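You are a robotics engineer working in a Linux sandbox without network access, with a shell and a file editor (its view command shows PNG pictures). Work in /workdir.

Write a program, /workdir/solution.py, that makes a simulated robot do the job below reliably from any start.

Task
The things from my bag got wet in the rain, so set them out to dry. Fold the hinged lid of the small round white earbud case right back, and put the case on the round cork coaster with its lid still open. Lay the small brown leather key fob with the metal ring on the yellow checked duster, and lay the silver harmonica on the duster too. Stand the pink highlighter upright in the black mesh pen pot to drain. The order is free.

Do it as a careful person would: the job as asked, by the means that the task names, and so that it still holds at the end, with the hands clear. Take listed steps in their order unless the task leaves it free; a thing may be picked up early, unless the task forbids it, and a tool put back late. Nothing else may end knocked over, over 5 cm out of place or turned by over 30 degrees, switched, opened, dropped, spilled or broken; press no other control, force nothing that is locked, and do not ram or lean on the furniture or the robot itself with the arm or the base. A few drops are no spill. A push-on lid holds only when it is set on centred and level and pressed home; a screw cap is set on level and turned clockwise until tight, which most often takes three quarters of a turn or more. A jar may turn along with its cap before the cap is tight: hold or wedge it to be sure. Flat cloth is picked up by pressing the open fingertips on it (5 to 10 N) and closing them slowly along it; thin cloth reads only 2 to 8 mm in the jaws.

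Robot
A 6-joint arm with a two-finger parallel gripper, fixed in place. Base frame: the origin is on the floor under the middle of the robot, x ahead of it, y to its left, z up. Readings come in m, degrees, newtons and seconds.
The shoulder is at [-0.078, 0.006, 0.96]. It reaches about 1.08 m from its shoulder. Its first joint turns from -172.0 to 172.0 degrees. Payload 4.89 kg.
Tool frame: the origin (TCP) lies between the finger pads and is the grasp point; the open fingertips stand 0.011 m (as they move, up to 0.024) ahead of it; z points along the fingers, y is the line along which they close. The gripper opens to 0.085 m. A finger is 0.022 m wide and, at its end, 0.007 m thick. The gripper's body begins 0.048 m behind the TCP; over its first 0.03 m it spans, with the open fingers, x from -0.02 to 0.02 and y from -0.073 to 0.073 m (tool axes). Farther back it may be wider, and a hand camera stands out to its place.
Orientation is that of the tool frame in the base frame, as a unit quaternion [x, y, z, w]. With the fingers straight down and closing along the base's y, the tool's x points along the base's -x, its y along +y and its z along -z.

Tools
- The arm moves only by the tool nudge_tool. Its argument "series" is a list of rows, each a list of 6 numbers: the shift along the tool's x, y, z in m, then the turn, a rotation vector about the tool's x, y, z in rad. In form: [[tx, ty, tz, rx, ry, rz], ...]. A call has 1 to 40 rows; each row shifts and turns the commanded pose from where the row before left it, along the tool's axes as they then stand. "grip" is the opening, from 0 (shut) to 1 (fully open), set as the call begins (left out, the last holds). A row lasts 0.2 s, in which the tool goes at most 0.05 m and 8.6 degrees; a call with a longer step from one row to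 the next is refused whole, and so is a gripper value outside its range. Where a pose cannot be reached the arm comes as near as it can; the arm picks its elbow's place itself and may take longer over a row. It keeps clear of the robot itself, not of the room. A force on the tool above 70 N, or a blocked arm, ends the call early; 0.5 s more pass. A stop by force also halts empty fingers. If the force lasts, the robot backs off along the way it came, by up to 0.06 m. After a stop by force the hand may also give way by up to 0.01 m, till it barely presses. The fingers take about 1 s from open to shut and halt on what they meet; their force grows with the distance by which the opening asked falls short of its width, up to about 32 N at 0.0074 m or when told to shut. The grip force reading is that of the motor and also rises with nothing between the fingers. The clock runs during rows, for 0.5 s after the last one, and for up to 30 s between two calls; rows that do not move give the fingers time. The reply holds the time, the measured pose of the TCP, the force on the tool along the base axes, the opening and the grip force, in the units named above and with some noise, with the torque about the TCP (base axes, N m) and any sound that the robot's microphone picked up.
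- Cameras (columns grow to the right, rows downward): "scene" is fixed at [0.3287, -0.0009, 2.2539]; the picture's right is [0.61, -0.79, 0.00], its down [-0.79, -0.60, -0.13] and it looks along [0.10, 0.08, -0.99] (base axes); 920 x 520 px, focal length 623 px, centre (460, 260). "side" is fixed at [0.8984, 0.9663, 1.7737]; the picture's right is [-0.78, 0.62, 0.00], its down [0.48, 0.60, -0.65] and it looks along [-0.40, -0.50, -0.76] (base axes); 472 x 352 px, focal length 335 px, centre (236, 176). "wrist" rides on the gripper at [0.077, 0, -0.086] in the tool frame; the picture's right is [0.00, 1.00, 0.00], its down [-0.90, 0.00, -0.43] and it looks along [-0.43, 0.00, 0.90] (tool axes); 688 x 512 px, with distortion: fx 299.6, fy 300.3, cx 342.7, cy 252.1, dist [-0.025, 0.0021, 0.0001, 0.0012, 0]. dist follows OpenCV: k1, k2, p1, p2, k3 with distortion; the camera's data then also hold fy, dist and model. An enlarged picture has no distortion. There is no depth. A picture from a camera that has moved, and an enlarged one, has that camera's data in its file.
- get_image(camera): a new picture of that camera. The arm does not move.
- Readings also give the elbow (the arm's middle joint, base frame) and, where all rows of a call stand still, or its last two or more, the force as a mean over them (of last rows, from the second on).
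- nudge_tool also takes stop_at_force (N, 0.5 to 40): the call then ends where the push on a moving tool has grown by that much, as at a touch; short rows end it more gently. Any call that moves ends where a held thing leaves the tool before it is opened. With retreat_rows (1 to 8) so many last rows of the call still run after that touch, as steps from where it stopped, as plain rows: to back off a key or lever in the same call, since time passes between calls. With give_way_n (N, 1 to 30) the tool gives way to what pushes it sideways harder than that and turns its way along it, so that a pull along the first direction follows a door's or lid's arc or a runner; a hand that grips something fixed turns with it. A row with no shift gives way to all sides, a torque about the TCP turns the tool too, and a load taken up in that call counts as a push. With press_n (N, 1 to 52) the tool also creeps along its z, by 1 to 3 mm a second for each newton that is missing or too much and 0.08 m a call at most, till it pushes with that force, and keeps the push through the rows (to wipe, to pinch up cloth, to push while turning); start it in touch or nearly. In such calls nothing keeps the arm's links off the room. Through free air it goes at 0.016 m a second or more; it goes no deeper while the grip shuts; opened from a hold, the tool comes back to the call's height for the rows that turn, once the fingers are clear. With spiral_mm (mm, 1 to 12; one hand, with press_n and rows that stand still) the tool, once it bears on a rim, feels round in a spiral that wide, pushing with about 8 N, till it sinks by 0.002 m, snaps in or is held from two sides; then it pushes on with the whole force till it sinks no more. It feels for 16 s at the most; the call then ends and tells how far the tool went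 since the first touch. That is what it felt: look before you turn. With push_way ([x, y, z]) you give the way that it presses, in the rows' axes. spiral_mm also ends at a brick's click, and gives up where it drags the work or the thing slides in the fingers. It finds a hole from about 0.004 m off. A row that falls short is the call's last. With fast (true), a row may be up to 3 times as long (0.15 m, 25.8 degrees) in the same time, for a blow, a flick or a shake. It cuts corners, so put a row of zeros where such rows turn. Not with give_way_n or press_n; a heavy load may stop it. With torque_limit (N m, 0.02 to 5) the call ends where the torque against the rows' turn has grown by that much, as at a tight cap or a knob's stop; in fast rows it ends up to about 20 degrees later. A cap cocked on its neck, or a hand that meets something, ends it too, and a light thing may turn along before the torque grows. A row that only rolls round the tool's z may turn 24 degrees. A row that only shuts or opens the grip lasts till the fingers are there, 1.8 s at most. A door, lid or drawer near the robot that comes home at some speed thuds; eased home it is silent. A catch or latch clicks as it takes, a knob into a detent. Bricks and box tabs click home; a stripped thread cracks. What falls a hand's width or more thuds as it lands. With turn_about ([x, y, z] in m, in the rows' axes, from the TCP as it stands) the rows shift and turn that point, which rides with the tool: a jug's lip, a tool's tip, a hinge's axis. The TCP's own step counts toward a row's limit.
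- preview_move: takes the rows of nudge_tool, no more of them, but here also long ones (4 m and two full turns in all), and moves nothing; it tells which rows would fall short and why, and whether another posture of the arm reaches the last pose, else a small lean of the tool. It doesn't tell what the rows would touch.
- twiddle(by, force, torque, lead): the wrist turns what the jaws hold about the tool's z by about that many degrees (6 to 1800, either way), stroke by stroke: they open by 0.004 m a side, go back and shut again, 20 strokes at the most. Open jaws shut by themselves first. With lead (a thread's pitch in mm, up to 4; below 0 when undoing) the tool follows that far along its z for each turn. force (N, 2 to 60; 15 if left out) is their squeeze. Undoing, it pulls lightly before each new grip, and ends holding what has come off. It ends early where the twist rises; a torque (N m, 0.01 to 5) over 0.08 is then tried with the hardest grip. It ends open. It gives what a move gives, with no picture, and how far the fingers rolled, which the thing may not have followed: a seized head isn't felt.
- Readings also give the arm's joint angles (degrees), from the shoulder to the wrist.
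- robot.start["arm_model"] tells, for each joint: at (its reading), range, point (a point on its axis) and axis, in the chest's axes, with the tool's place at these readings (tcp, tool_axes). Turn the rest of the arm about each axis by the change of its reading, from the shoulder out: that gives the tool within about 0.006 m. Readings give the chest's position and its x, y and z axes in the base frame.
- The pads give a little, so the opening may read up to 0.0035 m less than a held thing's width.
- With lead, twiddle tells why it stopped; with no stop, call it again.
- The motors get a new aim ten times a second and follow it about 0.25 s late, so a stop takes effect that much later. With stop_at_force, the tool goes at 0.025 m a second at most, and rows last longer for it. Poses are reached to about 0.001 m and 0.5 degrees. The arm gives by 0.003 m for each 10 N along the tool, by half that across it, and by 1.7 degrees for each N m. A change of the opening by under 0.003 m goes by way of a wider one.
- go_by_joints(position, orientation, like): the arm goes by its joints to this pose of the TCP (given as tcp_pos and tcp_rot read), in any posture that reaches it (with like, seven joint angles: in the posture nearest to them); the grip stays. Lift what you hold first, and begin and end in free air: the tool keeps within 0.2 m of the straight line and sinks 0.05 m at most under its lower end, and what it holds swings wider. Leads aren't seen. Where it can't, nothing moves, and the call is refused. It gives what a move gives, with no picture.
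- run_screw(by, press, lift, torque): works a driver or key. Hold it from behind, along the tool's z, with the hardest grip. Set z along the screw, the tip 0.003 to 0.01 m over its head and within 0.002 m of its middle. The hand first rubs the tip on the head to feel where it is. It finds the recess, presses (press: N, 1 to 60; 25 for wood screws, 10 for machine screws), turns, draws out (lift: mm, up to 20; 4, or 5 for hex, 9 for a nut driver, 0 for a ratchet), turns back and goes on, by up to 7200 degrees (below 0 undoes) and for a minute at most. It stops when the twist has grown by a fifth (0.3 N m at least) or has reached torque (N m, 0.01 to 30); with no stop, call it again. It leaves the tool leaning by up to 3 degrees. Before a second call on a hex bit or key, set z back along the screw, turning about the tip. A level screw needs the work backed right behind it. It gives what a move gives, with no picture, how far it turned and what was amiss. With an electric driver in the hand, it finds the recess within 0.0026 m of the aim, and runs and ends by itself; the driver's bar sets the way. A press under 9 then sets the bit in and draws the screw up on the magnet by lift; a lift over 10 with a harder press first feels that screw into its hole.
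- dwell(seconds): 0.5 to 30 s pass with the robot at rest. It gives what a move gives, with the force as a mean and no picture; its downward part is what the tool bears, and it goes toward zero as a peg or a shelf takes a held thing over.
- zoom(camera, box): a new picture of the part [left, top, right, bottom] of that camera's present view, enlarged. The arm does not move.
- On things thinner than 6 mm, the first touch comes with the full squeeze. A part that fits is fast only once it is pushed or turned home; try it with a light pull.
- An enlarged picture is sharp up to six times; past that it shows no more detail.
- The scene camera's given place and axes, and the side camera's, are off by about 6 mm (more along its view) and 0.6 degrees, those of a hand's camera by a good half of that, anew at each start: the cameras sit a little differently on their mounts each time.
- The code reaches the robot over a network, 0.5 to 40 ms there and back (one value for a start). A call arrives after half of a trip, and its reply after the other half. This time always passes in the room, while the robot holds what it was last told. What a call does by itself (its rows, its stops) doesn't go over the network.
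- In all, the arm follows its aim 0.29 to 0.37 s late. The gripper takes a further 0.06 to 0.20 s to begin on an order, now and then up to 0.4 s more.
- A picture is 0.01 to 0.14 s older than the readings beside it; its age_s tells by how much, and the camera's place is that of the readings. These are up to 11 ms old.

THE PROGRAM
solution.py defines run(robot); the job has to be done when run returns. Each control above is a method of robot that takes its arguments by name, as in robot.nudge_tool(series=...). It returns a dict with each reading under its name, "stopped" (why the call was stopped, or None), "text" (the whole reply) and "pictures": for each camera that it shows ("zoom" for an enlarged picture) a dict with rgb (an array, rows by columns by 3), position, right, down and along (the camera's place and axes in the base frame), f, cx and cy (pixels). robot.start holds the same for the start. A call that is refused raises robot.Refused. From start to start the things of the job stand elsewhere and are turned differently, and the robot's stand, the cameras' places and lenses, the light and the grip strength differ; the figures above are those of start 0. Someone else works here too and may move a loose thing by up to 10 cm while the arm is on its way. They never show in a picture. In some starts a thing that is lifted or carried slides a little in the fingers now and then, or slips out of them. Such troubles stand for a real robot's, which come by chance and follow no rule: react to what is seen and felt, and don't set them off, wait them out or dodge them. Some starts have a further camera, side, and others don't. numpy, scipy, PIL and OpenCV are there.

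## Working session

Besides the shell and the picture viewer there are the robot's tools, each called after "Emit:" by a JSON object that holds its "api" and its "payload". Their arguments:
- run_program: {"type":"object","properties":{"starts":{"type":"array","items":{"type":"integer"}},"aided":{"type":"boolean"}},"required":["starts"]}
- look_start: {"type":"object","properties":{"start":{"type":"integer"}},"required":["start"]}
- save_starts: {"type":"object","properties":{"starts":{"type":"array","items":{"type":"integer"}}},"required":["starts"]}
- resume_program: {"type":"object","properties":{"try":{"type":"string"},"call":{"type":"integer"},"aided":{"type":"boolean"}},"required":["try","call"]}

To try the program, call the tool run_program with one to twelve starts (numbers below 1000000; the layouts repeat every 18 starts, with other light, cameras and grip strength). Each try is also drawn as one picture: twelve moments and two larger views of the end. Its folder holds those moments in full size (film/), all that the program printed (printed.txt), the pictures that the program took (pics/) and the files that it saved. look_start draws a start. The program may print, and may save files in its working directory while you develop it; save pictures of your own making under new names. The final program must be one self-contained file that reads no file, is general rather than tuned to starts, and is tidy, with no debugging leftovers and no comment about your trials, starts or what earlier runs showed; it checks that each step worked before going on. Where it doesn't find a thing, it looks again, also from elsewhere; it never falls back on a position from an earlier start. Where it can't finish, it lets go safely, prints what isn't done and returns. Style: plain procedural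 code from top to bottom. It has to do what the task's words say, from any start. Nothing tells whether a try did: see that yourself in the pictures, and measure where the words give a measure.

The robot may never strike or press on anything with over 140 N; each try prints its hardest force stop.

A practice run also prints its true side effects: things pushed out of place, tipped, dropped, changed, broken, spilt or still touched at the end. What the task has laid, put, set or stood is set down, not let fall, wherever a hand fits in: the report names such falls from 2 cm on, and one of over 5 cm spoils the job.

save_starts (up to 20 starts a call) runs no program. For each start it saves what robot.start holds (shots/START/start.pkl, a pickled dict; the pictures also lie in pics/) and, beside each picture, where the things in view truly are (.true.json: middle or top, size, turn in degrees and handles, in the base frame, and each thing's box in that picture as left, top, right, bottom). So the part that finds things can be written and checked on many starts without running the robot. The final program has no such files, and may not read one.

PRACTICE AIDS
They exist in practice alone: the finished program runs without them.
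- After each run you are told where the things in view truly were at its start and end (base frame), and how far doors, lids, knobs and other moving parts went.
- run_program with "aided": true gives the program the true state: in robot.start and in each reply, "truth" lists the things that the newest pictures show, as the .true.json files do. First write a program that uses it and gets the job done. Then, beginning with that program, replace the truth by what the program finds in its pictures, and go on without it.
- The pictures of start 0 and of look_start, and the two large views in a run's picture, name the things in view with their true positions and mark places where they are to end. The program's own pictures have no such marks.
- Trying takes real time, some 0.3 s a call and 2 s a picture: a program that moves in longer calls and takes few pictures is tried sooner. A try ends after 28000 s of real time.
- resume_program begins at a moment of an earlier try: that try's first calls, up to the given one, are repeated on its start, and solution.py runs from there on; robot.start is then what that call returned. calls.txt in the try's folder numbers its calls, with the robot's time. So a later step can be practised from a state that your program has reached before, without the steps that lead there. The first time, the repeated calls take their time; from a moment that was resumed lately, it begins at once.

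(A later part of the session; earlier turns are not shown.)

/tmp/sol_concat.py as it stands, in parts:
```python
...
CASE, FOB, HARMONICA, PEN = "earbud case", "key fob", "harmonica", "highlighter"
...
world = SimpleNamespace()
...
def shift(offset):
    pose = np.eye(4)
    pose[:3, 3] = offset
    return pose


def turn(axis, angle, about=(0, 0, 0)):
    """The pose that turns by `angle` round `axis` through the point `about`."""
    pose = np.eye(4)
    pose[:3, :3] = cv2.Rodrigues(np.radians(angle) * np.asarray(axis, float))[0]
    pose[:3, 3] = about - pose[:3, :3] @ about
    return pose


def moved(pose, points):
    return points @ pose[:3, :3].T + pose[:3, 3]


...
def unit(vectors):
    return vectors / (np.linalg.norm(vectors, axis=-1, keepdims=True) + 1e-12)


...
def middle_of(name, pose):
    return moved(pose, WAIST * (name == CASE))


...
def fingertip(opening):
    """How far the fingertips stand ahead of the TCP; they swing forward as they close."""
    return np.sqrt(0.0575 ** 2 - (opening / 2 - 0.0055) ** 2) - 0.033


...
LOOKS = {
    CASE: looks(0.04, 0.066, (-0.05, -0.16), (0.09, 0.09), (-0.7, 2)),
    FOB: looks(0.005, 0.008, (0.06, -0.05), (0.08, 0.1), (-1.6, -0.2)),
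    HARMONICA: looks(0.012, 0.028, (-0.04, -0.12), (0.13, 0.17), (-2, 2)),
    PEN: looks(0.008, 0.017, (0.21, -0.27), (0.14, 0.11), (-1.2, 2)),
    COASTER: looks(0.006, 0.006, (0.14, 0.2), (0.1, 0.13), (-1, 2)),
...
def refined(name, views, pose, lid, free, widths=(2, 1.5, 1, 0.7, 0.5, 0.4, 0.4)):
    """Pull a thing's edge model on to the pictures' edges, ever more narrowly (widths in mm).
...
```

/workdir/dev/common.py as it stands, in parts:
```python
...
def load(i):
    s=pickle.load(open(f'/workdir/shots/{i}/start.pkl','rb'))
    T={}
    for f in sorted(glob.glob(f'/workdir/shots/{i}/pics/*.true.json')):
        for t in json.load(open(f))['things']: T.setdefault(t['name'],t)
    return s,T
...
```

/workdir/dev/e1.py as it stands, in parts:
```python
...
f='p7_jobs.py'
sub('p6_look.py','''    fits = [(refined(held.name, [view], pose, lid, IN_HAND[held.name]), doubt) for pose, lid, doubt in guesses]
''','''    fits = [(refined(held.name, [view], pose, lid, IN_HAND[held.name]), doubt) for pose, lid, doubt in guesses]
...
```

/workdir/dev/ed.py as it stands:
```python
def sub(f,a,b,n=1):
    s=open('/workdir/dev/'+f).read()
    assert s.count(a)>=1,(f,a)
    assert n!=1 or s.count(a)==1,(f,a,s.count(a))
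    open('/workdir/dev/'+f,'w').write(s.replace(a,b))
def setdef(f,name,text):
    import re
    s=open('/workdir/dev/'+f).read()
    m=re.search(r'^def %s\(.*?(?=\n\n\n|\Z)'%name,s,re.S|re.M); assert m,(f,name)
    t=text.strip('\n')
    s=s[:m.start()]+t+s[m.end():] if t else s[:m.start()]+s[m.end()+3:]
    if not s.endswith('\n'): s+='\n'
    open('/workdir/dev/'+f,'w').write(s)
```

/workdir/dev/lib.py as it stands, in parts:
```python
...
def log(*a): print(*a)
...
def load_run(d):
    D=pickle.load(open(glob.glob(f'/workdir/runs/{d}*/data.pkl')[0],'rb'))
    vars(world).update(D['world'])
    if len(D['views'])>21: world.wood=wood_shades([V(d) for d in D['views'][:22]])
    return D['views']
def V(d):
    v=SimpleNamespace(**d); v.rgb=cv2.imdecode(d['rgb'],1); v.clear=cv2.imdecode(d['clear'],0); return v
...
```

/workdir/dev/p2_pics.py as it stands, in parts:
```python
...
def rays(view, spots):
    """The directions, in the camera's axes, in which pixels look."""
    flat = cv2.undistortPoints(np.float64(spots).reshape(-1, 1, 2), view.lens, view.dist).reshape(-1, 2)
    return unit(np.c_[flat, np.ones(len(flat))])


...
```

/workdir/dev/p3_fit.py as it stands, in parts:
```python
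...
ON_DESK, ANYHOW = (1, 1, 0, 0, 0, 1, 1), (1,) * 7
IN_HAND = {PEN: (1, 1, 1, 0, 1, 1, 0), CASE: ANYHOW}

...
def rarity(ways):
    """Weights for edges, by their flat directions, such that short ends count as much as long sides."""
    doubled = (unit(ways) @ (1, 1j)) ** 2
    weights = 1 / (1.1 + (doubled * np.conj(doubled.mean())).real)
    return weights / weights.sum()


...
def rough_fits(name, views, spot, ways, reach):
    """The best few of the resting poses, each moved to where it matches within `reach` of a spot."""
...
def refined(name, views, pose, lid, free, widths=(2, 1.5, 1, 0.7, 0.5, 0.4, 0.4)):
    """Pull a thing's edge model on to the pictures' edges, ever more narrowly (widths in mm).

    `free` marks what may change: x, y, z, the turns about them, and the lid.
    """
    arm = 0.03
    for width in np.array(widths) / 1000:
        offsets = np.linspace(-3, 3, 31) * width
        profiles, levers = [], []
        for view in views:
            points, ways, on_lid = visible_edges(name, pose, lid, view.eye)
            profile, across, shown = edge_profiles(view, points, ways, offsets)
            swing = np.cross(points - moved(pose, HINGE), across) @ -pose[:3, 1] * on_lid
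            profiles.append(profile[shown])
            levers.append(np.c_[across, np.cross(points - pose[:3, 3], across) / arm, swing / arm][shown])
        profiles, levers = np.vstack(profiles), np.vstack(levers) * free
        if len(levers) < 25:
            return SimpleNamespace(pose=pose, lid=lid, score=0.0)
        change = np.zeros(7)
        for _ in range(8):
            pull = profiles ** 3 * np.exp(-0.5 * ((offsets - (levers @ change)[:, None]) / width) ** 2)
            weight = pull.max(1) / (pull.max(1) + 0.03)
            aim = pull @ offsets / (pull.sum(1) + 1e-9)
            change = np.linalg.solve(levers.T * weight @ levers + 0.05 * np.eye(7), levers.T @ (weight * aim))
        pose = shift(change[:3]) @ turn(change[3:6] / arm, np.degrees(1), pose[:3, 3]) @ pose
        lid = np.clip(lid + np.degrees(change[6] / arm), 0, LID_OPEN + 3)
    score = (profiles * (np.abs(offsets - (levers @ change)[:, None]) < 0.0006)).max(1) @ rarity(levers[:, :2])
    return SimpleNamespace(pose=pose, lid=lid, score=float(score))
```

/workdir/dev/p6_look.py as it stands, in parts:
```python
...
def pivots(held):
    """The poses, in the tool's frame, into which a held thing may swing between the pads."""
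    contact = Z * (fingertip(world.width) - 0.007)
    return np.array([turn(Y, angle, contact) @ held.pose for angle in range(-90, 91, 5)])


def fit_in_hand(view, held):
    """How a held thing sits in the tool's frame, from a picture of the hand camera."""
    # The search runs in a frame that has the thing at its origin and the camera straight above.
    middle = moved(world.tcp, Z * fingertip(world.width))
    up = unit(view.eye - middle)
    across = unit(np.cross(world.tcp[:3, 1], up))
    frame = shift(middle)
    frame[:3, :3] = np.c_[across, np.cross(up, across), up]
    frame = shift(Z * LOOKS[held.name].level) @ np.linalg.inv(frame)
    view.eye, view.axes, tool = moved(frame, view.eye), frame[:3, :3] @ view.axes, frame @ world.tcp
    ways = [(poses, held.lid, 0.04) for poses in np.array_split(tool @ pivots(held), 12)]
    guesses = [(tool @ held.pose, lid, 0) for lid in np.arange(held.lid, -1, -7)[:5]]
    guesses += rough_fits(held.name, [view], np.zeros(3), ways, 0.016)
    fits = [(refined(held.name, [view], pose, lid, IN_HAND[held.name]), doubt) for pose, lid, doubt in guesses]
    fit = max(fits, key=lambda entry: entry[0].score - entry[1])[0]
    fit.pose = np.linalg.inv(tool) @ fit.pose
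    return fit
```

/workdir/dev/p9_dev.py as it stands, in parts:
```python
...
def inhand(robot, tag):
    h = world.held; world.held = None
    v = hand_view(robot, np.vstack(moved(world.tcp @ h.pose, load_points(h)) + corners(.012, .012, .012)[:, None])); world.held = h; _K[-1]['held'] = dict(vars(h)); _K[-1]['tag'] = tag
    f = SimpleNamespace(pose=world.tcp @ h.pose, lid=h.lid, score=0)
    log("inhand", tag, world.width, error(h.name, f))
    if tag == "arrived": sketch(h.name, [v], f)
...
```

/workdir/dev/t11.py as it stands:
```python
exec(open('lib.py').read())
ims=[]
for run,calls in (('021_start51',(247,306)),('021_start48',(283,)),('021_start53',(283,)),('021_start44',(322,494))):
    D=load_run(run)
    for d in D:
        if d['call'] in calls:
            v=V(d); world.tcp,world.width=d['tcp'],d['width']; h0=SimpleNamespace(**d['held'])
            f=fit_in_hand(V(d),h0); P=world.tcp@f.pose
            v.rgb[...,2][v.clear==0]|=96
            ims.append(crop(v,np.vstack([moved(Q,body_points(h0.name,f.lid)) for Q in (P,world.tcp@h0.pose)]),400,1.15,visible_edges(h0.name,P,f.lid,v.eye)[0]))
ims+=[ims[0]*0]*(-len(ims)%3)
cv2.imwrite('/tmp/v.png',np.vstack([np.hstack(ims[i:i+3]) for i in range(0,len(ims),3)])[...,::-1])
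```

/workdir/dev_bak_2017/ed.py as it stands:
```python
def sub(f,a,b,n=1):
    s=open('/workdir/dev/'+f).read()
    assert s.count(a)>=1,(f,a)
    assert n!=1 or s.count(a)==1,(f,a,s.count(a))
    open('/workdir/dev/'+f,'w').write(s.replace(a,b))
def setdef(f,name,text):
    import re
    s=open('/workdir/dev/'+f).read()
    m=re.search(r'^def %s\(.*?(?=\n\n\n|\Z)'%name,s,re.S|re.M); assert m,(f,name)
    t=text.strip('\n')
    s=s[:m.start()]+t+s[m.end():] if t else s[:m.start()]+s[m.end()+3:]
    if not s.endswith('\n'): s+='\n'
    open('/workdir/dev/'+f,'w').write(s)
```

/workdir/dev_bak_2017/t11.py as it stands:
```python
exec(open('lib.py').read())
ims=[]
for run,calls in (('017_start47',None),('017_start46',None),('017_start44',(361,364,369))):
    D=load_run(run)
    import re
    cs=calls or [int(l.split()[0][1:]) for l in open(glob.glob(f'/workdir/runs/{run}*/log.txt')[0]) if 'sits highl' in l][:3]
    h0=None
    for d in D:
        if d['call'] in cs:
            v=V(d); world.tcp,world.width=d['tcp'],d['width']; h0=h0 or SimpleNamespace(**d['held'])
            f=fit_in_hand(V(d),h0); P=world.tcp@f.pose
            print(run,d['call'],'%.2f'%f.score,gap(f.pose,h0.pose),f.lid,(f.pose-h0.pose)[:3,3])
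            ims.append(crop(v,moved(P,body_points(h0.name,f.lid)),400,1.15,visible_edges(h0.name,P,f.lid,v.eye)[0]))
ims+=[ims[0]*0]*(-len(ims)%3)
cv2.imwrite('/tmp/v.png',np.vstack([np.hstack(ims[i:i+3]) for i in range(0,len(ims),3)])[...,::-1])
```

View /workdir/start0/pics/000_scene.png

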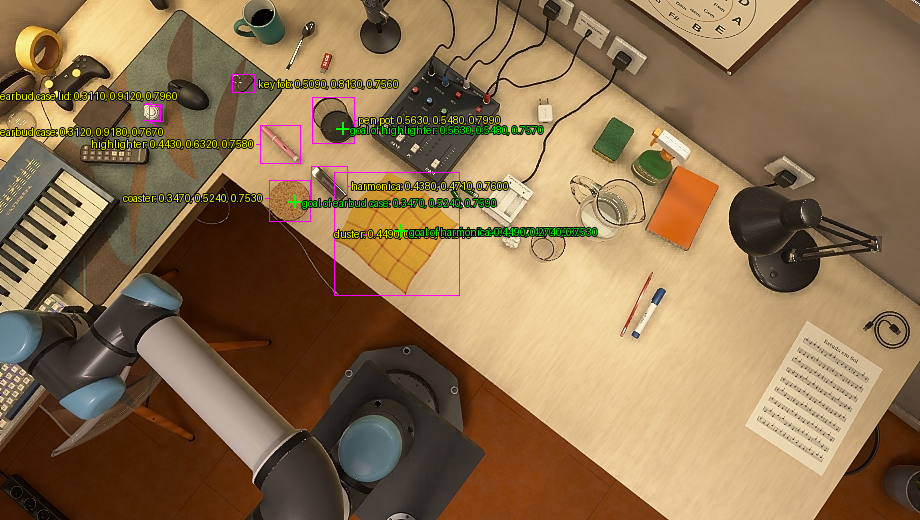

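```bash
cd /workdir/dev; cp -r /workdir/dev /workdir/dev_bak_2210; python3 t11.py; grep -h "sits" ../runs/021_*/log.txt | cut -c1-150
```

```text
#248 324s sits highlighter 0.7471 tilt 1.639 slide 0.001527 lid 0  ERR [-0.1,-0.0,0.2] -1.4 tilt 0
#251 330s sits highlighter 0.7499 tilt 1.37 slide 0.001223 lid 0  ERR [0.4,-0.0,0.3] 7.9 tilt 90
#281 382s sits earbud case 0.765 tilt 2.214 slide 0.002061 lid 32.62  ERR [0.3,-0.2,-1.4] 0.6 tilt 0 lid 29.6
#284 397s sits earbud case 0.7227 tilt 2.02 slide 0.002095 lid 32.9  ERR [0.8,0.1,-1.3] -0.0 tilt 0 lid 29.9
#289 401s sits earbud case 0.7401 tilt 1.87 slide 0.001494 lid 32.7  ERR [0.9,0.2,-1.9] 0.1 tilt 0 lid 29.9
#340 488s sits earbud case 0.7016 tilt 1.24 slide 0.002242 lid 102.7  ERR [1.0,-0.0,-0.8] -0.6 tilt 49 lid 104.7
#343 496s sits earbud case 0.7757 tilt 1.177 slide 0.002192 lid 102.5  ERR [1.2,0.5,0.6] -0.1 tilt 1 lid 105.0
#348 500s sits earbud case 0.7769 tilt 0.9932 slide 0.002201 lid 102.7  ERR [0.8,0.2,0.4] -0.1 tilt 1 lid 105.0
#289 387s sits highlighter 0.7218 tilt 1.638 slide 0.001522 lid 0  ERR [0.1,0.3,0.3] -0.3 tilt 0
#292 393s sits highlighter 0.6824 tilt 1.822 slide 0.002087 lid 0  ERR [-0.1,-0.2,0.1] 6.0 tilt 90
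#322 446s sits earbud case 0.7202 tilt 2.391 slide 0.001632 lid 20.56  ERR [-0.7,1.8,-1.3] 0.5 tilt 3 lid 18.5
#372 545s sits earbud case 0.7247 tilt 2.381 slide 0.001371 lid 1.091  ERR [1.0,0.5,-0.1] -75.2 tilt 70 lid 0.0
#422 655s sits earbud case 0.7349 tilt 0.6662 slide 0.001117 lid 0  ERR [1.0,0.0,-0.3] -13.0 tilt 70 lid 0.0
#425 670s sits earbud case 0.7468 tilt 1.42 slide 0.001014 lid 0  ERR [-0.3,-0.6,0.7] -11.0 tilt 0 lid 0.4
#430 675s sits earbud case 0.7493 tilt 0.4755 slide 0.001094 lid 0  ERR [-0.1,0.6,0.4] -11.0 tilt 1 lid -0.0
#458 725s sits earbud case 0.716 tilt 0.4166 slide 0.000311 lid 0  ERR [0.4,0.8,-0.1] 110.2 tilt 0 lid 0.3
#461 741s sits earbud case 0.7264 tilt 0.584 slide 0.0009244 lid 0  ERR [0.2,-0.3,0.0] 110.0 tilt 0 lid 0.3
#466 746s sits earbud case 0.7236 tilt 1.506 slide 0.001346 lid 0  ERR [0.6,-1.0,-0.1] 110.0 tilt 0 lid 0.3
#494 799s sits earbud case 0.8517 tilt 124.8 slide 0.007479 lid 6.091 SLID ERR [0.4,0.9,0.4] -100.3 tilt 0 lid -0.0
#537 869s sits earbud case 0.7211 tilt 0.9412 slide 0.0002658 lid 0  ERR [0.6,1.3,-0.2] -134.6 tilt 0 lid -0.0
#540 880s sits earbud case 0.7195 tilt 1.375 slide 0.0004873 lid 0  ERR [0.1,1.0,0.2] -134.3 tilt 1 lid -0.0
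#545 884s sits earbud case 0.7284 tilt 1 slide 0.0002706 lid 0  ERR [0.0,1.1,-0.2] -134.3 tilt 1 lid -0.0
#573 932s sits earbud case 0.8355 tilt 123.9 slide 0.007408 lid 1.402 SLID ERR [0.2,1.3,0.5] 23.2 tilt 0 lid -0.0
#763 1148s sits earbud case 0.8422 tilt 124.1 slide 0.007294 lid 3.143 SLID ERR [0.9,1.2,0.1] 21.2 tilt 0 lid -0.0
#806 1218s sits earbud case 0.8092 tilt 124.4 slide 0.007325 lid 0.9869 SLID ERR [-0.2,0.6,0.2] 48.9 tilt 0 lid -0.0
#849 1290s sits earbud case 0.8468 tilt 124.3 slide 0.007231 lid 3.947 SLID ERR [0.1,0.7,0.2] -156.3 tilt 0 lid 0.3
#915 1411s sits earbud case 0.7953 tilt 3.802 slide 0.0006323 lid 0.7851  ERR [1.4,1.0,0.1] -17.8 tilt 70 lid 0.0
#918 1430s sits earbud case 0.7753 tilt 3.158 slide 0.002563 lid 1.252  ERR [-1.0,1.7,-0.6] -40.0 tilt 5 lid -0.0
#923 1434s sits earbud case 0.7454 tilt 3.541 slide 0.001548 lid 1.094  ERR [-0.7,1.2,-0.0] -40.0 tilt 5 lid 0.0
#951 1486s sits earbud case 0.7678 tilt 123 slide 0.006963 lid 0.1043 SLID ERR [-0.3,-0.3,0.2] -0.6 tilt 0 lid -0.0
#1141 1709s sits earbud case 0.7537 tilt 116.7 slide 0.008586 lid 0.8224 SLID ERR [0.4,-0.1,0.3] -0.9 tilt 1 lid -0.0
#1184 1779s sits earbud case 0.7669 tilt 0.4211 slide 0.001773 lid 0.7862  ERR [0.3,1.5,0.8] -63.9 tilt 0 lid -0.0
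#1187 1790s sits earbud case 0.7636 tilt 0.6034 slide 0.002208 lid 0.8931  ERR [0.5,0.9,0.5] -63.3 tilt 0 lid -0.0
#1192 1794s sits earbud case 0.7793 tilt 0.5111 slide 0.002054 lid 0.9394  ERR [0.8,0.8,0.0] -63.3 tilt 0 lid -0.0
#1220 1844s sits earbud case 0.7351 tilt 28.21 slide 0.04157 lid 14.86 SLID ERR [0.6,0.5,0.3] 81.8 tilt 0 lid -0.0
#1263 1914s sits earbud case 0.8341 tilt 122.9 slide 0.006468 lid 0 SLID ERR [1.0,0.3,0.6] -88.3 tilt 0 lid -0.0
#1306 1984s sits earbud case 0.7869 tilt 123.8 slide 0.006872 lid 5.308 SLID ERR [-0.3,-0.3,-0.0] -1.0 tilt 0 lid -0.0
#1496 2201s sits earbud case 0.8339 tilt 124 slide 0.00711 lid 1.25 SLID ERR [0.1,-0.6,0.2] 0.5 tilt 0 lid -0.0
#1539 2274s sits earbud case 0.7324 tilt 23.12 slide 0.009561 lid 25.13 SLID ERR [0.1,0.5,0.2] -60.4 tilt 1 lid 0.3
#1542 2288s sits earbud case 0.7394 tilt 15.1 slide 0.04861 lid 0 SLID ERR [0.9,9.8,-11.4] -61.0 tilt 24 lid 0.2
#1585 2354s sits earbud case 0.7811 tilt 123.6 slide 0.007289 lid 1.751 SLID ERR [0.2,0.8,0.1] -54.7 tilt 0 lid -0.0
#1628 2419s sits earbud case 0.7717 tilt 123.9 slide 0.006656 lid 5.137 SLID ERR [0.5,0.2,0.3] 33.3 tilt 0 lid -0.0
#247 331s sits highlighter 0.6935 tilt 1.178 slide 0.0005284 lid 0  ERR [0.6,-0.7,-0.2] -0.9 tilt 0
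#250 340s sits highlighter 0.6073 tilt 3.671 slide 0.004493 lid 0  ERR [-1.0,0.3,-0.5] -171.6 tilt 90
#280 390s sits earbud case 0.7704 tilt 1.808 slide 0.0009633 lid 27.59  ERR [0.1,0.1,-0.9] 0.9 tilt 0 lid 29.6
#283 405s sits earbud case 0.7959 tilt 23.52 slide 0.01759 lid 0 SLID ERR [-0.4,-0.1,-1.7] 1.2 tilt 1 lid 29.4
#286 417s sits earbud case 0.7888 tilt 1.087 slide 0.0002232 lid 0  ERR [6.8,-2.7,14.1] -4.1 tilt 23 lid 29.3
#291 420s sits earbud case 0.7788 tilt 1.16 slide 0.0005138 lid 0  ERR [7.3,-3.4,14.3] -4.0 tilt 23 lid 29.3
#331 500s sits earbud case 0.6832 tilt 2.786 slide 0.001483 lid 22.35  ERR [1.2,-0.2,-1.6] -0.4 tilt 81 lid 21.3
#334 517s sits earbud case 0.7254 tilt 2.49 slide 0.002452 lid 22.98  ERR [1.1,1.2,-1.8] 1.7 tilt 4 lid 21.0
#339 521s sits earbud case 0.7203 tilt 2.696 slide 0.002086 lid 22.89  ERR [0.5,1.7,-1.6] 1.7 tilt 4 lid 21.0
#390 615s sits earbud case 0.7698 tilt 0.8984 slide 0.0009923 lid 104.8  ERR [0.1,-0.3,-0.5] 0.1 tilt 49 lid 104.8
#393 625s sits earbud case 0.7581 tilt 0.9398 slide 0.0008358 lid 104.2  ERR [-0.1,0.0,-0.5] -0.1 tilt 1 lid 105.0
#398 630s sits earbud case 0.8146 tilt 0.6872 slide 0.0007032 lid 104.4  ERR [0.4,0.3,-1.3] -0.1 tilt 1 lid 105.0
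#248 324s sits highlighter 0.6817 tilt 1.596 slide 0.002192 lid 0  ERR [-1.8,0.1,0.3] -0.4 tilt 0
#251 331s sits highlighter 0.6642 tilt 1.46 slide 0.002946 lid 0  ERR [0.6,-0.4,1.8] 4.9 tilt 90
#281 382s sits earbud case 0.7417 tilt 2.055 slide 0.002023 lid 32.65  ERR [0.3,-0.0,-1.8] -0.2 tilt 0 lid 29.6
#284 397s sits earbud case 0.7132 tilt 1.745 slide 0.002592 lid 32.77  ERR [0.5,0.1,-1.4] 0.2 tilt 0 lid 29.7
#289 401s sits earbud case 0.703 tilt 2.058 slide 0.002534 lid 32.91  ERR [0.4,0.9,-1.7] 0.2 tilt 0 lid 29.7
#340 492s sits earbud case 0.7542 tilt 1.531 slide 0.001547 lid 103.4  ERR [-0.5,-0.4,-1.0] 2.1 tilt 49 lid 104.8
#343 500s sits earbud case 0.784 tilt 1.412 slide 0.001758 lid 104.2  ERR [-0.5,0.6,-0.2] 2.0 tilt 1 lid 105.0
#348 504s sits earbud case 0.7916 tilt 1.538 slide 0.001382 lid 104.2  ERR [0.3,0.9,-0.7] 2.0 tilt 1 lid 105.0
#733 896s sits highlighter 0.7413 tilt 0.7607 slide 0.0007492 lid 0  ERR [0.2,-0.1,1.0] 0.1 tilt 0
#736 903s sits highlighter 0.6964 tilt 0.5638 slide 0.0006555 lid 0  ERR [0.0,-0.3,-0.5] 27.1 tilt 90
#766 955s sits earbud case 0.7537 tilt 2.668 slide 0.002269 lid 27.04  ERR [0.1,1.0,-1.2] 0.4 tilt 1 lid 29.7
#769 970s sits earbud case 0.8087 tilt 4.728 slide 0.003049 lid 22.93  ERR [0.1,0.9,-1.3] 0.2 tilt 1 lid 29.7
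#774 974s sits earbud case 0.7988 tilt 2.102 slide 0.001581 lid 26.24  ERR [0.0,0.6,-1.6] 0.2 tilt 1 lid 29.6
#825 1071s sits earbud case 0.7246 tilt 0.9246 slide 0.0008761 lid 103  ERR [0.8,-1.0,-0.3] 1.5 tilt 49 lid 104.5
#828 1081s sits earbud case 0.7453 tilt 1.172 slide 0.001746 lid 104.3  ERR [1.4,-0.2,0.4] 1.1 tilt 1 lid 104.9
#833 1085s sits earbud case 0.798 tilt 1.648 slide 0.001506 lid 104.5  ERR [0.8,-0.9,0.1] 1.1 tilt 1 lid 105.0
#247 327s sits highlighter 0.7536 tilt 36.3 slide 0.03426 lid 0 SLID ERR [-0.6,-1.1,-0.4] 0.1 tilt 0
#303 390s sits highlighter 0.6582 tilt 0.3753 slide 0.0006183 lid 0  ERR [-1.5,-1.4,0.9] 0.3 tilt 0
#306 396s sits highlighter 0.7382 tilt 32.71 slide 0.03721 lid 0 SLID ERR [0.3,-0.6,2.3] -113.1 tilt 90
#309 400s sits highlighter 0.8033 tilt 32.58 slide 0.037 lid 0 SLID ERR [-32.1,8.3,-15.2] -76.1 tilt 57
#312 404s sits highlighter 0.6093 tilt 0.5488 slide 0.001038 lid 0  ERR [0.6,-0.3,2.5] 6.3 tilt 90
#369 468s sits highlighter 0.7816 tilt 35.23 slide 0.03362 lid 0 SLID ERR [-1.5,-0.4,0.2] 0.3 tilt 0
#425 530s sits highlighter 0.7899 tilt 35.88 slide 0.03381 lid 0 SLID ERR [-2.6,-1.2,0.4] 0.2 tilt 0
#480 606s sits earbud case 0.8177 tilt 4.207 slide 0.0009419 lid 25.45  ERR [0.6,-0.3,-1.2] 0.1 tilt 0 lid 29.6
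#483 622s sits earbud case 0.8239 tilt 3.41 slide 0.001104 lid 24.74  ERR [0.5,-0.0,-0.6] 0.2 tilt 0 lid 29.6
#488 627s sits earbud case 0.8352 tilt 2.104 slide 0.0006908 lid 26.25  ERR [0.5,0.5,-1.3] 0.2 tilt 0 lid 29.6
#539 725s sits earbud case 0.7466 tilt 1.518 slide 0.001231 lid 102.5  ERR [-0.5,0.0,-0.3] -1.3 tilt 49 lid 104.8
#542 736s sits earbud case 0.6827 tilt 0.9569 slide 0.001808 lid 104.7  ERR [-0.2,0.3,-0.0] -1.1 tilt 1 lid 105.0
#547 740s sits earbud case 0.7493 tilt 1.179 slide 0.001922 lid 103.4  ERR [0.2,1.1,-0.5] -0.9 tilt 1 lid 105.0
#711 920s sits highlighter 0.6389 tilt 1.576 slide 0.0008741 lid 0  ERR [-0.0,-0.0,0.2] 0.8 tilt 1
#774 994s sits highlighter 0.6799 tilt 1.286 slide 0.0009321 lid 0  ERR [-0.7,-0.1,0.2] -0.1 tilt 36
#837 1064s sits highlighter 0.6544 tilt 3.007 slide 0.001711 lid 0  ERR [0.2,1.0,-0.9] 0.6 tilt 90
#840 1071s sits highlighter 0.6569 tilt 3.174 slide 0.00131 lid 0  ERR [0.2,0.8,0.4] 143.7 tilt 89
#247 324s sits highlighter 0.6793 tilt 1.629 slide 0.002061 lid 0  ERR [-0.6,-0.2,0.7] -0.0 tilt 0
#250 331s sits highlighter 0.6968 tilt 1.702 slide 0.001054 lid 0  ERR [0.0,0.4,0.8] -15.9 tilt 90
#280 381s sits earbud case 0.7544 tilt 2.693 slide 0.001505 lid 33.61  ERR [-0.4,-0.2,-1.7] 1.1 tilt 0 lid 29.6
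#283 392s sits earbud case 0.7983 tilt 8.664 slide 0.003365 lid 40.74 SLID ERR [-0.2,-0.5,-1.3] 0.9 tilt 0 lid 29.7
#286 402s sits earbud case 0.8015 tilt 2.885 slide 0.001181 lid 37.68  ERR [-2.1,1.7,-5.2] 2.6 tilt 9 lid 29.6
#291 406s sits earbud case 0.7901 tilt 7.06 slide 0.00232 lid 32.92 SLID ERR [-2.2,1.5,-5.2] 2.6 tilt 9 lid 29.6
#340 492s sits earbud case 0.7548 tilt 0.7535 slide 0.0009169 lid 103.8  ERR [0.3,0.1,-0.2] -0.1 tilt 49 lid 104.8
#343 501s sits earbud case 0.7284 tilt 0.7217 slide 0.0004169 lid 104.9  ERR [-0.3,0.5,-1.2] 0.4 tilt 1 lid 105.0
#348 506s sits earbud case 0.7759 tilt 0.9676 slide 0.0006726 lid 104.2  ERR [0.1,0.3,-1.0] 0.4 tilt 1 lid 105.0
#248 335s sits highlighter 0.7292 tilt 0.9987 slide 0.0008821 lid 0  ERR [-0.1,-0.9,0.0] -1.1 tilt 0
#251 342s sits highlighter 0.7103 tilt 0.9066 slide 0.001263 lid 0  ERR [-0.1,-0.3,0.8] -0.4 tilt 90
#281 392s sits earbud case 0.7868 tilt 2.06 slide 0.003131 lid 27.26  ERR [0.4,-0.9,2.5] 0.7 tilt 0 lid 29.5
#284 406s sits earbud case 0.8221 tilt 3.174 slide 0.002372 lid 24.82  ERR [0.4,-1.4,1.4] 1.3 tilt 0 lid 29.5
#289 410s sits earbud case 0.8199 tilt 1.701 slide 0.003352 lid 26.94  ERR [-0.0,-1.5,1.3] 1.3 tilt 0 lid 29.5
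#340 501s sits earbud case 0.7481 tilt 0.9081 slide 0.0005636 lid 104.1  ERR [0.0,-0.4,-1.4] -1.5 tilt 49 lid 104.8
#343 509s sits earbud case 0.7765 tilt 0.9858 slide 0.0004284 lid 104.4  ERR [0.9,-0.6,-0.7] -0.7 tilt 1 lid 105.0
#348 514s sits earbud case 0.7987 tilt 1.023 slide 0.0005604 lid 104.5  ERR [0.4,-0.8,-1.1] -0.7 tilt 1 lid 105.0
```

View /tmp/v.png

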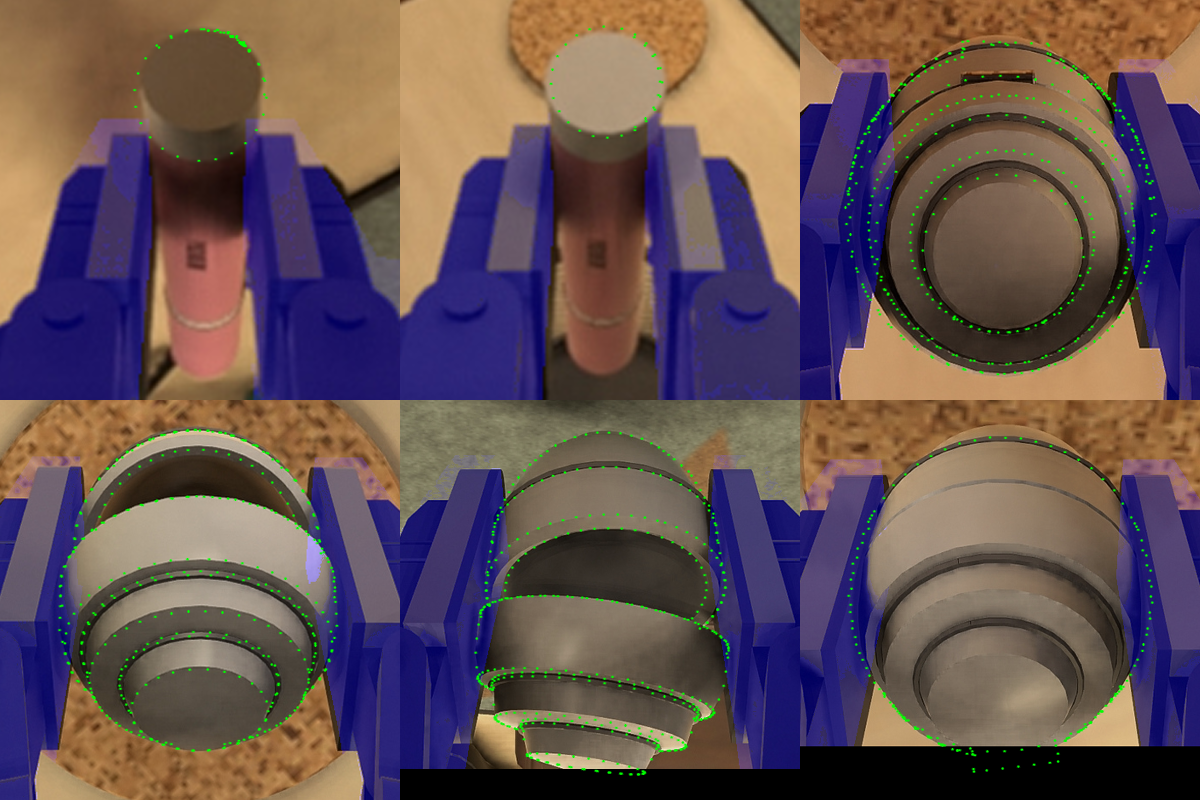

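```bash
cd /workdir/dev; grep -h "sits" ../runs/01[79]_*/log.txt ../runs/020*/log.txt | grep -i "SLID" | cut -c1-150 | head -20
python3 - <<'E'
from ed import *
sub('p3_fit.py','''    score = (profiles * (np.abs(offsets - (levers @ change)[:, None]) < 0.0006)).max(1) @ rarity(levers[:, :2])
    return SimpleNamespace(pose=pose, lid=lid, score=float(score))''','''    found = (profiles * (np.abs(offsets - (levers @ change)[:, None]) < 0.0006)).max(1)
    return SimpleNamespace(pose=pose, lid=lid, score=float(found @ rarity(levers[:, :2])))''')
E
cat > t17.py <<'E'
exec(open('lib.py').read())
import re
def frames(pats):
    for pat in pats:
        for f in sorted(glob.glob(f'/workdir/runs/{pat}*/log.txt')):
            run=f.split('/')[-2]; calls={}
            for l in open(f):
                m=re.match(r'#(\d+) \S+ sits .*ERR \[(\S+)\] (\S+) tilt (\S+)(?: lid (\S+))?',l)
                if m and np.linalg.norm(eval(m[2]))<4 and (not m[5] or (abs(float(m[3]))<10 and float(m[5])>2)): calls[int(m[1])]=m[5]
            if not calls: continue
            D=load_run(run)
            for d in D:
                if d['call'] in calls and d['held'] and 'tag' not in d: d['truelid']=calls[d['call']]; d['run']=run; yield d
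if __name__=='__main__':
    F=[{k:v for k,v in d.items() if k not in('things',)} for d in frames(['017','019','020','021'])]
    pickle.dump(F,open('/tmp/inhand.pkl','wb')); print(len(F))
E
python3 t17.py
```

```text
#312 403s sits highlighter 0.7189 tilt 1.686 slide 0.000837  ERR [1.0,-0.6,0.6] 1.0 tilt 0
#315 409s sits highlighter 0.7213 tilt 5.574 slide 0.003208  ERR [-3.3,-0.0,1.4] -112.3 tilt 94
#353 454s sits earbud case 0.8257 tilt 1.547 slide 0.002111  ERR [0.5,0.2,0.3] 0.5 tilt 0 lid 29.6
#356 462s sits earbud case 0.8131 tilt 1.745 slide 0.001861  ERR [-0.2,-0.7,0.2] 0.2 tilt 0 lid 29.5
#361 466s sits earbud case 0.8136 tilt 1.402 slide 0.00197  ERR [-0.1,0.1,0.1] 0.2 tilt 0 lid 29.5
#412 549s sits earbud case 0.755 tilt 0.7984 slide 0.001778  ERR [0.4,0.1,-0.7] 0.5 tilt 49 lid 104.4
#415 554s sits earbud case 0.7079 tilt 0.9614 slide 0.001836  ERR [0.0,0.1,-0.4] 0.5 tilt 1 lid 104.6
#420 558s sits earbud case 0.7794 tilt 0.9913 slide 0.001898  ERR [0.5,0.4,-1.1] 0.5 tilt 1 lid 104.7
#448 603s sits earbud case 0.744 tilt 0.9748 slide 0.001529  ERR [0.1,0.1,-0.9] -1.7 tilt 57 lid 104.9
#451 608s sits earbud case 0.7161 tilt 1.166 slide 0.001874  ERR [-0.4,0.5,-0.6] -0.1 tilt 1 lid 105.0
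#456 612s sits earbud case 0.7459 tilt 1.093 slide 0.001987  ERR [-0.5,0.1,-1.1] -0.1 tilt 1 lid 105.0
#484 657s sits earbud case 0.7832 tilt 2.401 slide 0.001389  ERR [1.0,-0.4,-1.2] -5.0 tilt 50 lid 105.0
#487 662s sits earbud case 0.7328 tilt 2.137 slide 0.001667  ERR [0.8,0.9,-0.8] -3.8 tilt 2 lid 105.0
#492 667s sits earbud case 0.7396 tilt 2.263 slide 0.002218  ERR [0.4,-0.5,-0.7] -3.5 tilt 2 lid 105.0
#520 714s sits earbud case 0.7543 tilt 0.6521 slide 0.0009338  ERR [0.7,0.2,-1.4] -1.2 tilt 58 lid 104.7
#523 720s sits earbud case 0.757 tilt 1.076 slide 0.002231  ERR [1.0,1.2,-0.6] -0.9 tilt 1 lid 104.9
#528 724s sits earbud case 0.7522 tilt 1.07 slide 0.002202  ERR [0.4,0.9,-0.7] -0.9 tilt 1 lid 105.0
#328 389s sits highlighter 0.6637 tilt 1.45 slide 0.001529  ERR [-1.1,0.3,0.1] -0.3 tilt 0
#331 397s sits highlighter 0.6997 tilt 1.254 slide 0.001591  ERR [0.3,-0.4,1.5] -143.5 tilt 90
#361 442s sits earbud case 0.68 tilt 18.7 slide 0.006829 SLID ERR [0.4,2.6,-3.1] 2.5 tilt 10 lid 10.1
139
```

```bash
cd /workdir/dev; cat > t18.py <<'E'
exec(open('lib.py').read())
F=pickle.load(open('/tmp/inhand.pkl','rb'))
def frame_of(view,held):
    middle = moved(world.tcp, Z * fingertip(world.width))
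    up = unit(view.eye - middle)
    across = unit(np.cross(world.tcp[:3, 1], up))
    frame = shift(middle)
    frame[:3, :3] = np.c_[across, np.cross(up, across), up]
    frame = shift(Z * LOOKS[held.name].level) @ np.linalg.inv(frame)
    view.eye, view.axes, tool = moved(frame, view.eye), frame[:3, :3] @ view.axes, frame @ world.tcp
    return tool
R={}
for d in F:
    h=SimpleNamespace(**d['held']); world.tcp=d['tcp']; world.width=d['width']; v=V(d); tool=frame_of(v,h)
    row=[]
    for a in (0,8,-8,15,-15,30,-30):
        P=turn(Y,a,Z*(fingertip(world.width)-.007))@h.pose
        fs=[refined(h.name,[v],tool@P,l,(1,1,1,0,0,1,0),(1,.7,.5,.4)) for l in ([h.lid] if h.name==PEN else np.arange(h.lid,-1,-4)[:7] if h.lid<90 else [105])]
        f=max(fs,key=lambda f:f.score); row.append(f.score)
        if a==0: f0=f
    k=(h.name,h.lid>90); R.setdefault(k,[]).append(row)
    if row[0]<.6: print(d['run'],d['call'],h.name,np.round(row,2),round(f0.lid),round(h.lid),d['truelid'])
for k,r in R.items(): print(k,len(r)); print(np.percentile(r,(0,10,50,90,100),axis=0).round(2))
E
time python3 t18.py
```

```text
('highlighter', np.False_) 35
[[0.6  0.44 0.47 0.21 0.41 0.09 0.22]
 [0.63 0.47 0.5  0.27 0.44 0.17 0.29]
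 [0.69 0.57 0.62 0.5  0.55 0.38 0.48]
 [0.74 0.63 0.68 0.55 0.61 0.43 0.55]
 [0.75 0.66 0.7  0.59 0.68 0.5  0.57]]
('earbud case', np.False_) 33
[[0.67 0.5  0.44 0.45 0.42 0.3  0.31]
 [0.7  0.57 0.45 0.47 0.44 0.35 0.35]
 [0.76 0.67 0.75 0.52 0.54 0.4  0.44]
 [0.82 0.71 0.82 0.66 0.73 0.55 0.5 ]
 [0.84 0.77 0.84 0.76 0.83 0.67 0.66]]
('earbud case', np.True_) 71
[[0.65 0.5  0.51 0.28 0.24 0.15 0.25]
 [0.7  0.56 0.59 0.4  0.49 0.17 0.31]
 [0.75 0.61 0.66 0.53 0.54 0.19 0.47]
 [0.79 0.64 0.7  0.58 0.59 0.32 0.54]
 [0.81 0.67 0.71 0.65 0.63 0.38 0.56]]
real	0m59.576s
user	0m59.137s
sys	0m0.624s
```

```bash
cd /workdir/dev; python3 - <<'E'
from ed import *
sub('p3_fit.py','''IN_HAND = {PEN: (1, 1, 1, 0, 1, 1, 0), CASE: ANYHOW}''','''HELD_FAST, PIVOTED = (1, 1, 1, 0, 0, 1, 0), (1, 1, 1, 0, 1, 1, 0)''')
sub('p3_fit.py','''        profiles, levers = [], []
''','''        profiles, levers, lengths = [], [], []
''')
sub('p3_fit.py','''        profiles, levers = np.vstack(profiles), np.vstack(levers) * free
        if len(levers) < 25:
            return SimpleNamespace(pose=pose, lid=lid, score=0.0)''','''            lengths.append(np.linalg.norm(np.cross(ways, unit(points - view.eye)), axis=1)[shown])
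        profiles, levers = np.vstack(profiles), np.vstack(levers) * free
        if len(levers) < 25:
            return SimpleNamespace(pose=pose, lid=lid, score=0.0, matched=0.0)''')
sub('p3_fit.py','''    return SimpleNamespace(pose=pose, lid=lid, score=float(found @ rarity(levers[:, :2])))''','''    return SimpleNamespace(pose=pose, lid=lid, score=found @ rarity(levers[:, :2]),
                           matched=found @ np.concatenate(lengths))''')
sub('p3_fit.py','''    `free` marks what may change: x, y, z, the turns about them, and the lid.
''','''    `free` marks what may change: x, y, z, the turns about them, and the lid.
    The fit tells what share of the edges was found (score), and what length (matched).
''')
setdef('p6_look.py','fit_in_hand','''
def slid_pose(view, held):
    """A held thing's new pose in the tool's frame, if a picture clearly shows it to have slid."""
    # The search runs in a frame that has the thing at its origin and the camera straight above.
    middle = moved(world.tcp, Z * fingertip(world.width))
    up = unit(view.eye - middle)
    across = unit(np.cross(world.tcp[:3, 1], up))
    frame = shift(middle)
    frame[:3, :3] = np.c_[across, np.cross(up, across), up]
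    frame = shift(Z * LOOKS[held.name].level) @ np.linalg.inv(frame)
    view.eye, view.axes, tool = moved(frame, view.eye), frame[:3, :3] @ view.axes, frame @ world.tcp
    before = max((refined(held.name, [view], tool @ held.pose, lid, HELD_FAST, (1, 0.7, 0.5, 0.4))
                  for lid in np.arange(held.lid, -1, -4)[:7]), key=lambda fit: fit.score)
    ways = [(poses, before.lid, 0) for poses in np.array_split(tool @ pivots(held), 12)]
    fits = [refined(held.name, [view], pose, lid, PIVOTED)
            for pose, lid, _ in rough_fits(held.name, [view], np.zeros(3), ways, 0.016)]
    log("in hand", held.name, before.score, before.lid, [(round(f.score, 2), round(f.matched / before.matched, 2)) for f in fits if f.score > before.score + .03])  #DEV
    fits = [fit for fit in fits if fit.score > before.score + 0.06 and fit.matched > 0.9 * before.matched]
    return np.linalg.inv(tool) @ max(fits, key=lambda fit: fit.matched * fit.score ** 4).pose if fits else None
''')
E
cat > t19.py <<'E'
exec(open('lib.py').read())
def log(*a):
    global LAST; LAST=a
F=pickle.load(open('/tmp/inhand.pkl','rb'))
k0=int(sys.argv[1]); R={}
rng=np.random.default_rng(k0)
for d in F[k0::2]:
    world.tcp=d['tcp']; world.width=d['width']
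    for a in (0,rng.choice([12,-12,25,-25,50,-50])):
        h=SimpleNamespace(**d['held']); P=h.pose
        if a: h.pose=shift(rng.uniform(-.004,.004,3)*(1,0,1))@turn(Y,a,Z*(fingertip(world.width)-.007))@P
        Q=slid_pose(V(d),h); ax=0 if h.name==PEN else 2
        e=None if Q is None else (round(float(np.degrees(np.arccos(min(1,Q[:3,ax]@P[:3,ax]))))),round(float(1000*np.linalg.norm(middle_of(h.name,Q)-middle_of(h.name,P)))))
        R.setdefault((h.name,bool(h.lid>90),int(abs(a))),[]).append(e)
        if a==0 and e: print(d['run'],d['call'],e,LAST)
for k in sorted(R): print(k,len(R[k]),'none',R[k].count(None),[e for e in R[k] if e])
E
export OMP_NUM_THREADS=1; time (python3 t19.py 0 > /tmp/a0 & python3 t19.py 1 > /tmp/a1; wait); cat /tmp/a0 /tmp/a1 | sed 's/np.float64//g' | cut -c1-250
```

```text
('earbud case', False, 0) 18 none 18 []
('earbud case', False, 12) 1 none 0 [(1, 1)]
('earbud case', False, 25) 11 none 2 [(19, 5), (3, 11), (30, 9), (3, 1), (20, 6), (17, 5), (13, 8), (11, 6), (3, 2)]
('earbud case', False, 50) 6 none 0 [(1, 2), (22, 3), (2, 3), (0, 1), (3, 1), (16, 12)]
('earbud case', True, 0) 35 none 35 []
('earbud case', True, 12) 9 none 0 [(1, 1), (1, 1), (2, 2), (0, 1), (1, 2), (1, 1), (1, 2), (1, 2), (1, 1)]
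('earbud case', True, 25) 13 none 0 [(1, 2), (2, 1), (1, 1), (1, 1), (1, 1), (1, 3), (1, 2), (1, 4), (3, 2), (1, 3), (2, 1), (1, 2), (1, 3)]
('earbud case', True, 50) 13 none 0 [(2, 2), (1, 1), (1, 2), (1, 1), (1, 1), (1, 2), (1, 2), (2, 2), (3, 4), (1, 1), (1, 2), (1, 1), (1, 1)]
('highlighter', False, 0) 17 none 17 []
('highlighter', False, 12) 8 none 0 [(1, 1), (1, 1), (2, 1), (1, 1), (2, 1), (3, 2), (2, 2), (1, 1)]
('highlighter', False, 25) 6 none 0 [(4, 8), (7, 2), (1, 1), (2, 2), (27, 25), (0, 1)]
('highlighter', False, 50) 3 none 0 [(2, 1), (1, 2), (36, 34)]
017_start42 315 (6, 3) ('in hand', 'highlighter', (0.6579654991517756), (0.0), [((0.72), (0.98))])
('earbud case', False, 0) 15 none 15 []
('earbud case', False, 12) 4 none 3 [(0, 1)]
('earbud case', False, 25) 7 none 1 [(20, 5), (7, 5), (10, 6), (1, 1), (20, 5), (23, 6)]
('earbud case', False, 50) 4 none 0 [(7, 3), (1, 2), (26, 14), (1, 1)]
('earbud case', True, 0) 36 none 36 []
('earbud case', True, 12) 13 none 0 [(1, 2), (1, 1), (1, 1), (1, 2), (1, 2), (2, 0), (1, 2), (3, 5), (2, 3), (0, 1), (1, 1), (1, 1), (1, 2)]
('earbud case', True, 25) 8 none 0 [(1, 2), (1, 1), (1, 1), (2, 2), (1, 1), (1, 1), (1, 2), (1, 1)]
('earbud case', True, 50) 15 none 0 [(2, 1), (1, 1), (1, 2), (1, 2), (3, 2), (3, 2), (1, 2), (1, 2), (5, 2), (1, 0), (1, 2), (1, 1), (1, 1), (1, 1), (1, 0)]
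('highlighter', False, 0) 18 none 17 [(6, 3)]
('highlighter', False, 12) 6 none 2 [(1, 7), (7, 8), (3, 1), (1, 1)]
('highlighter', False, 25) 6 none 0 [(6, 3), (1, 1), (2, 2), (1, 1), (0, 2), (1, 1)]
('highlighter', False, 50) 6 none 0 [(1, 2), (4, 5), (2, 1), (2, 3), (1, 1), (2, 1)]sol:1095: RuntimeWarning: divide by zero encountered in scalar divide
sol:1095: RuntimeWarning: divide by zero encountered in scalar divide

real	1m31.447s
user	2m52.430s
sys	0m2.467s
```

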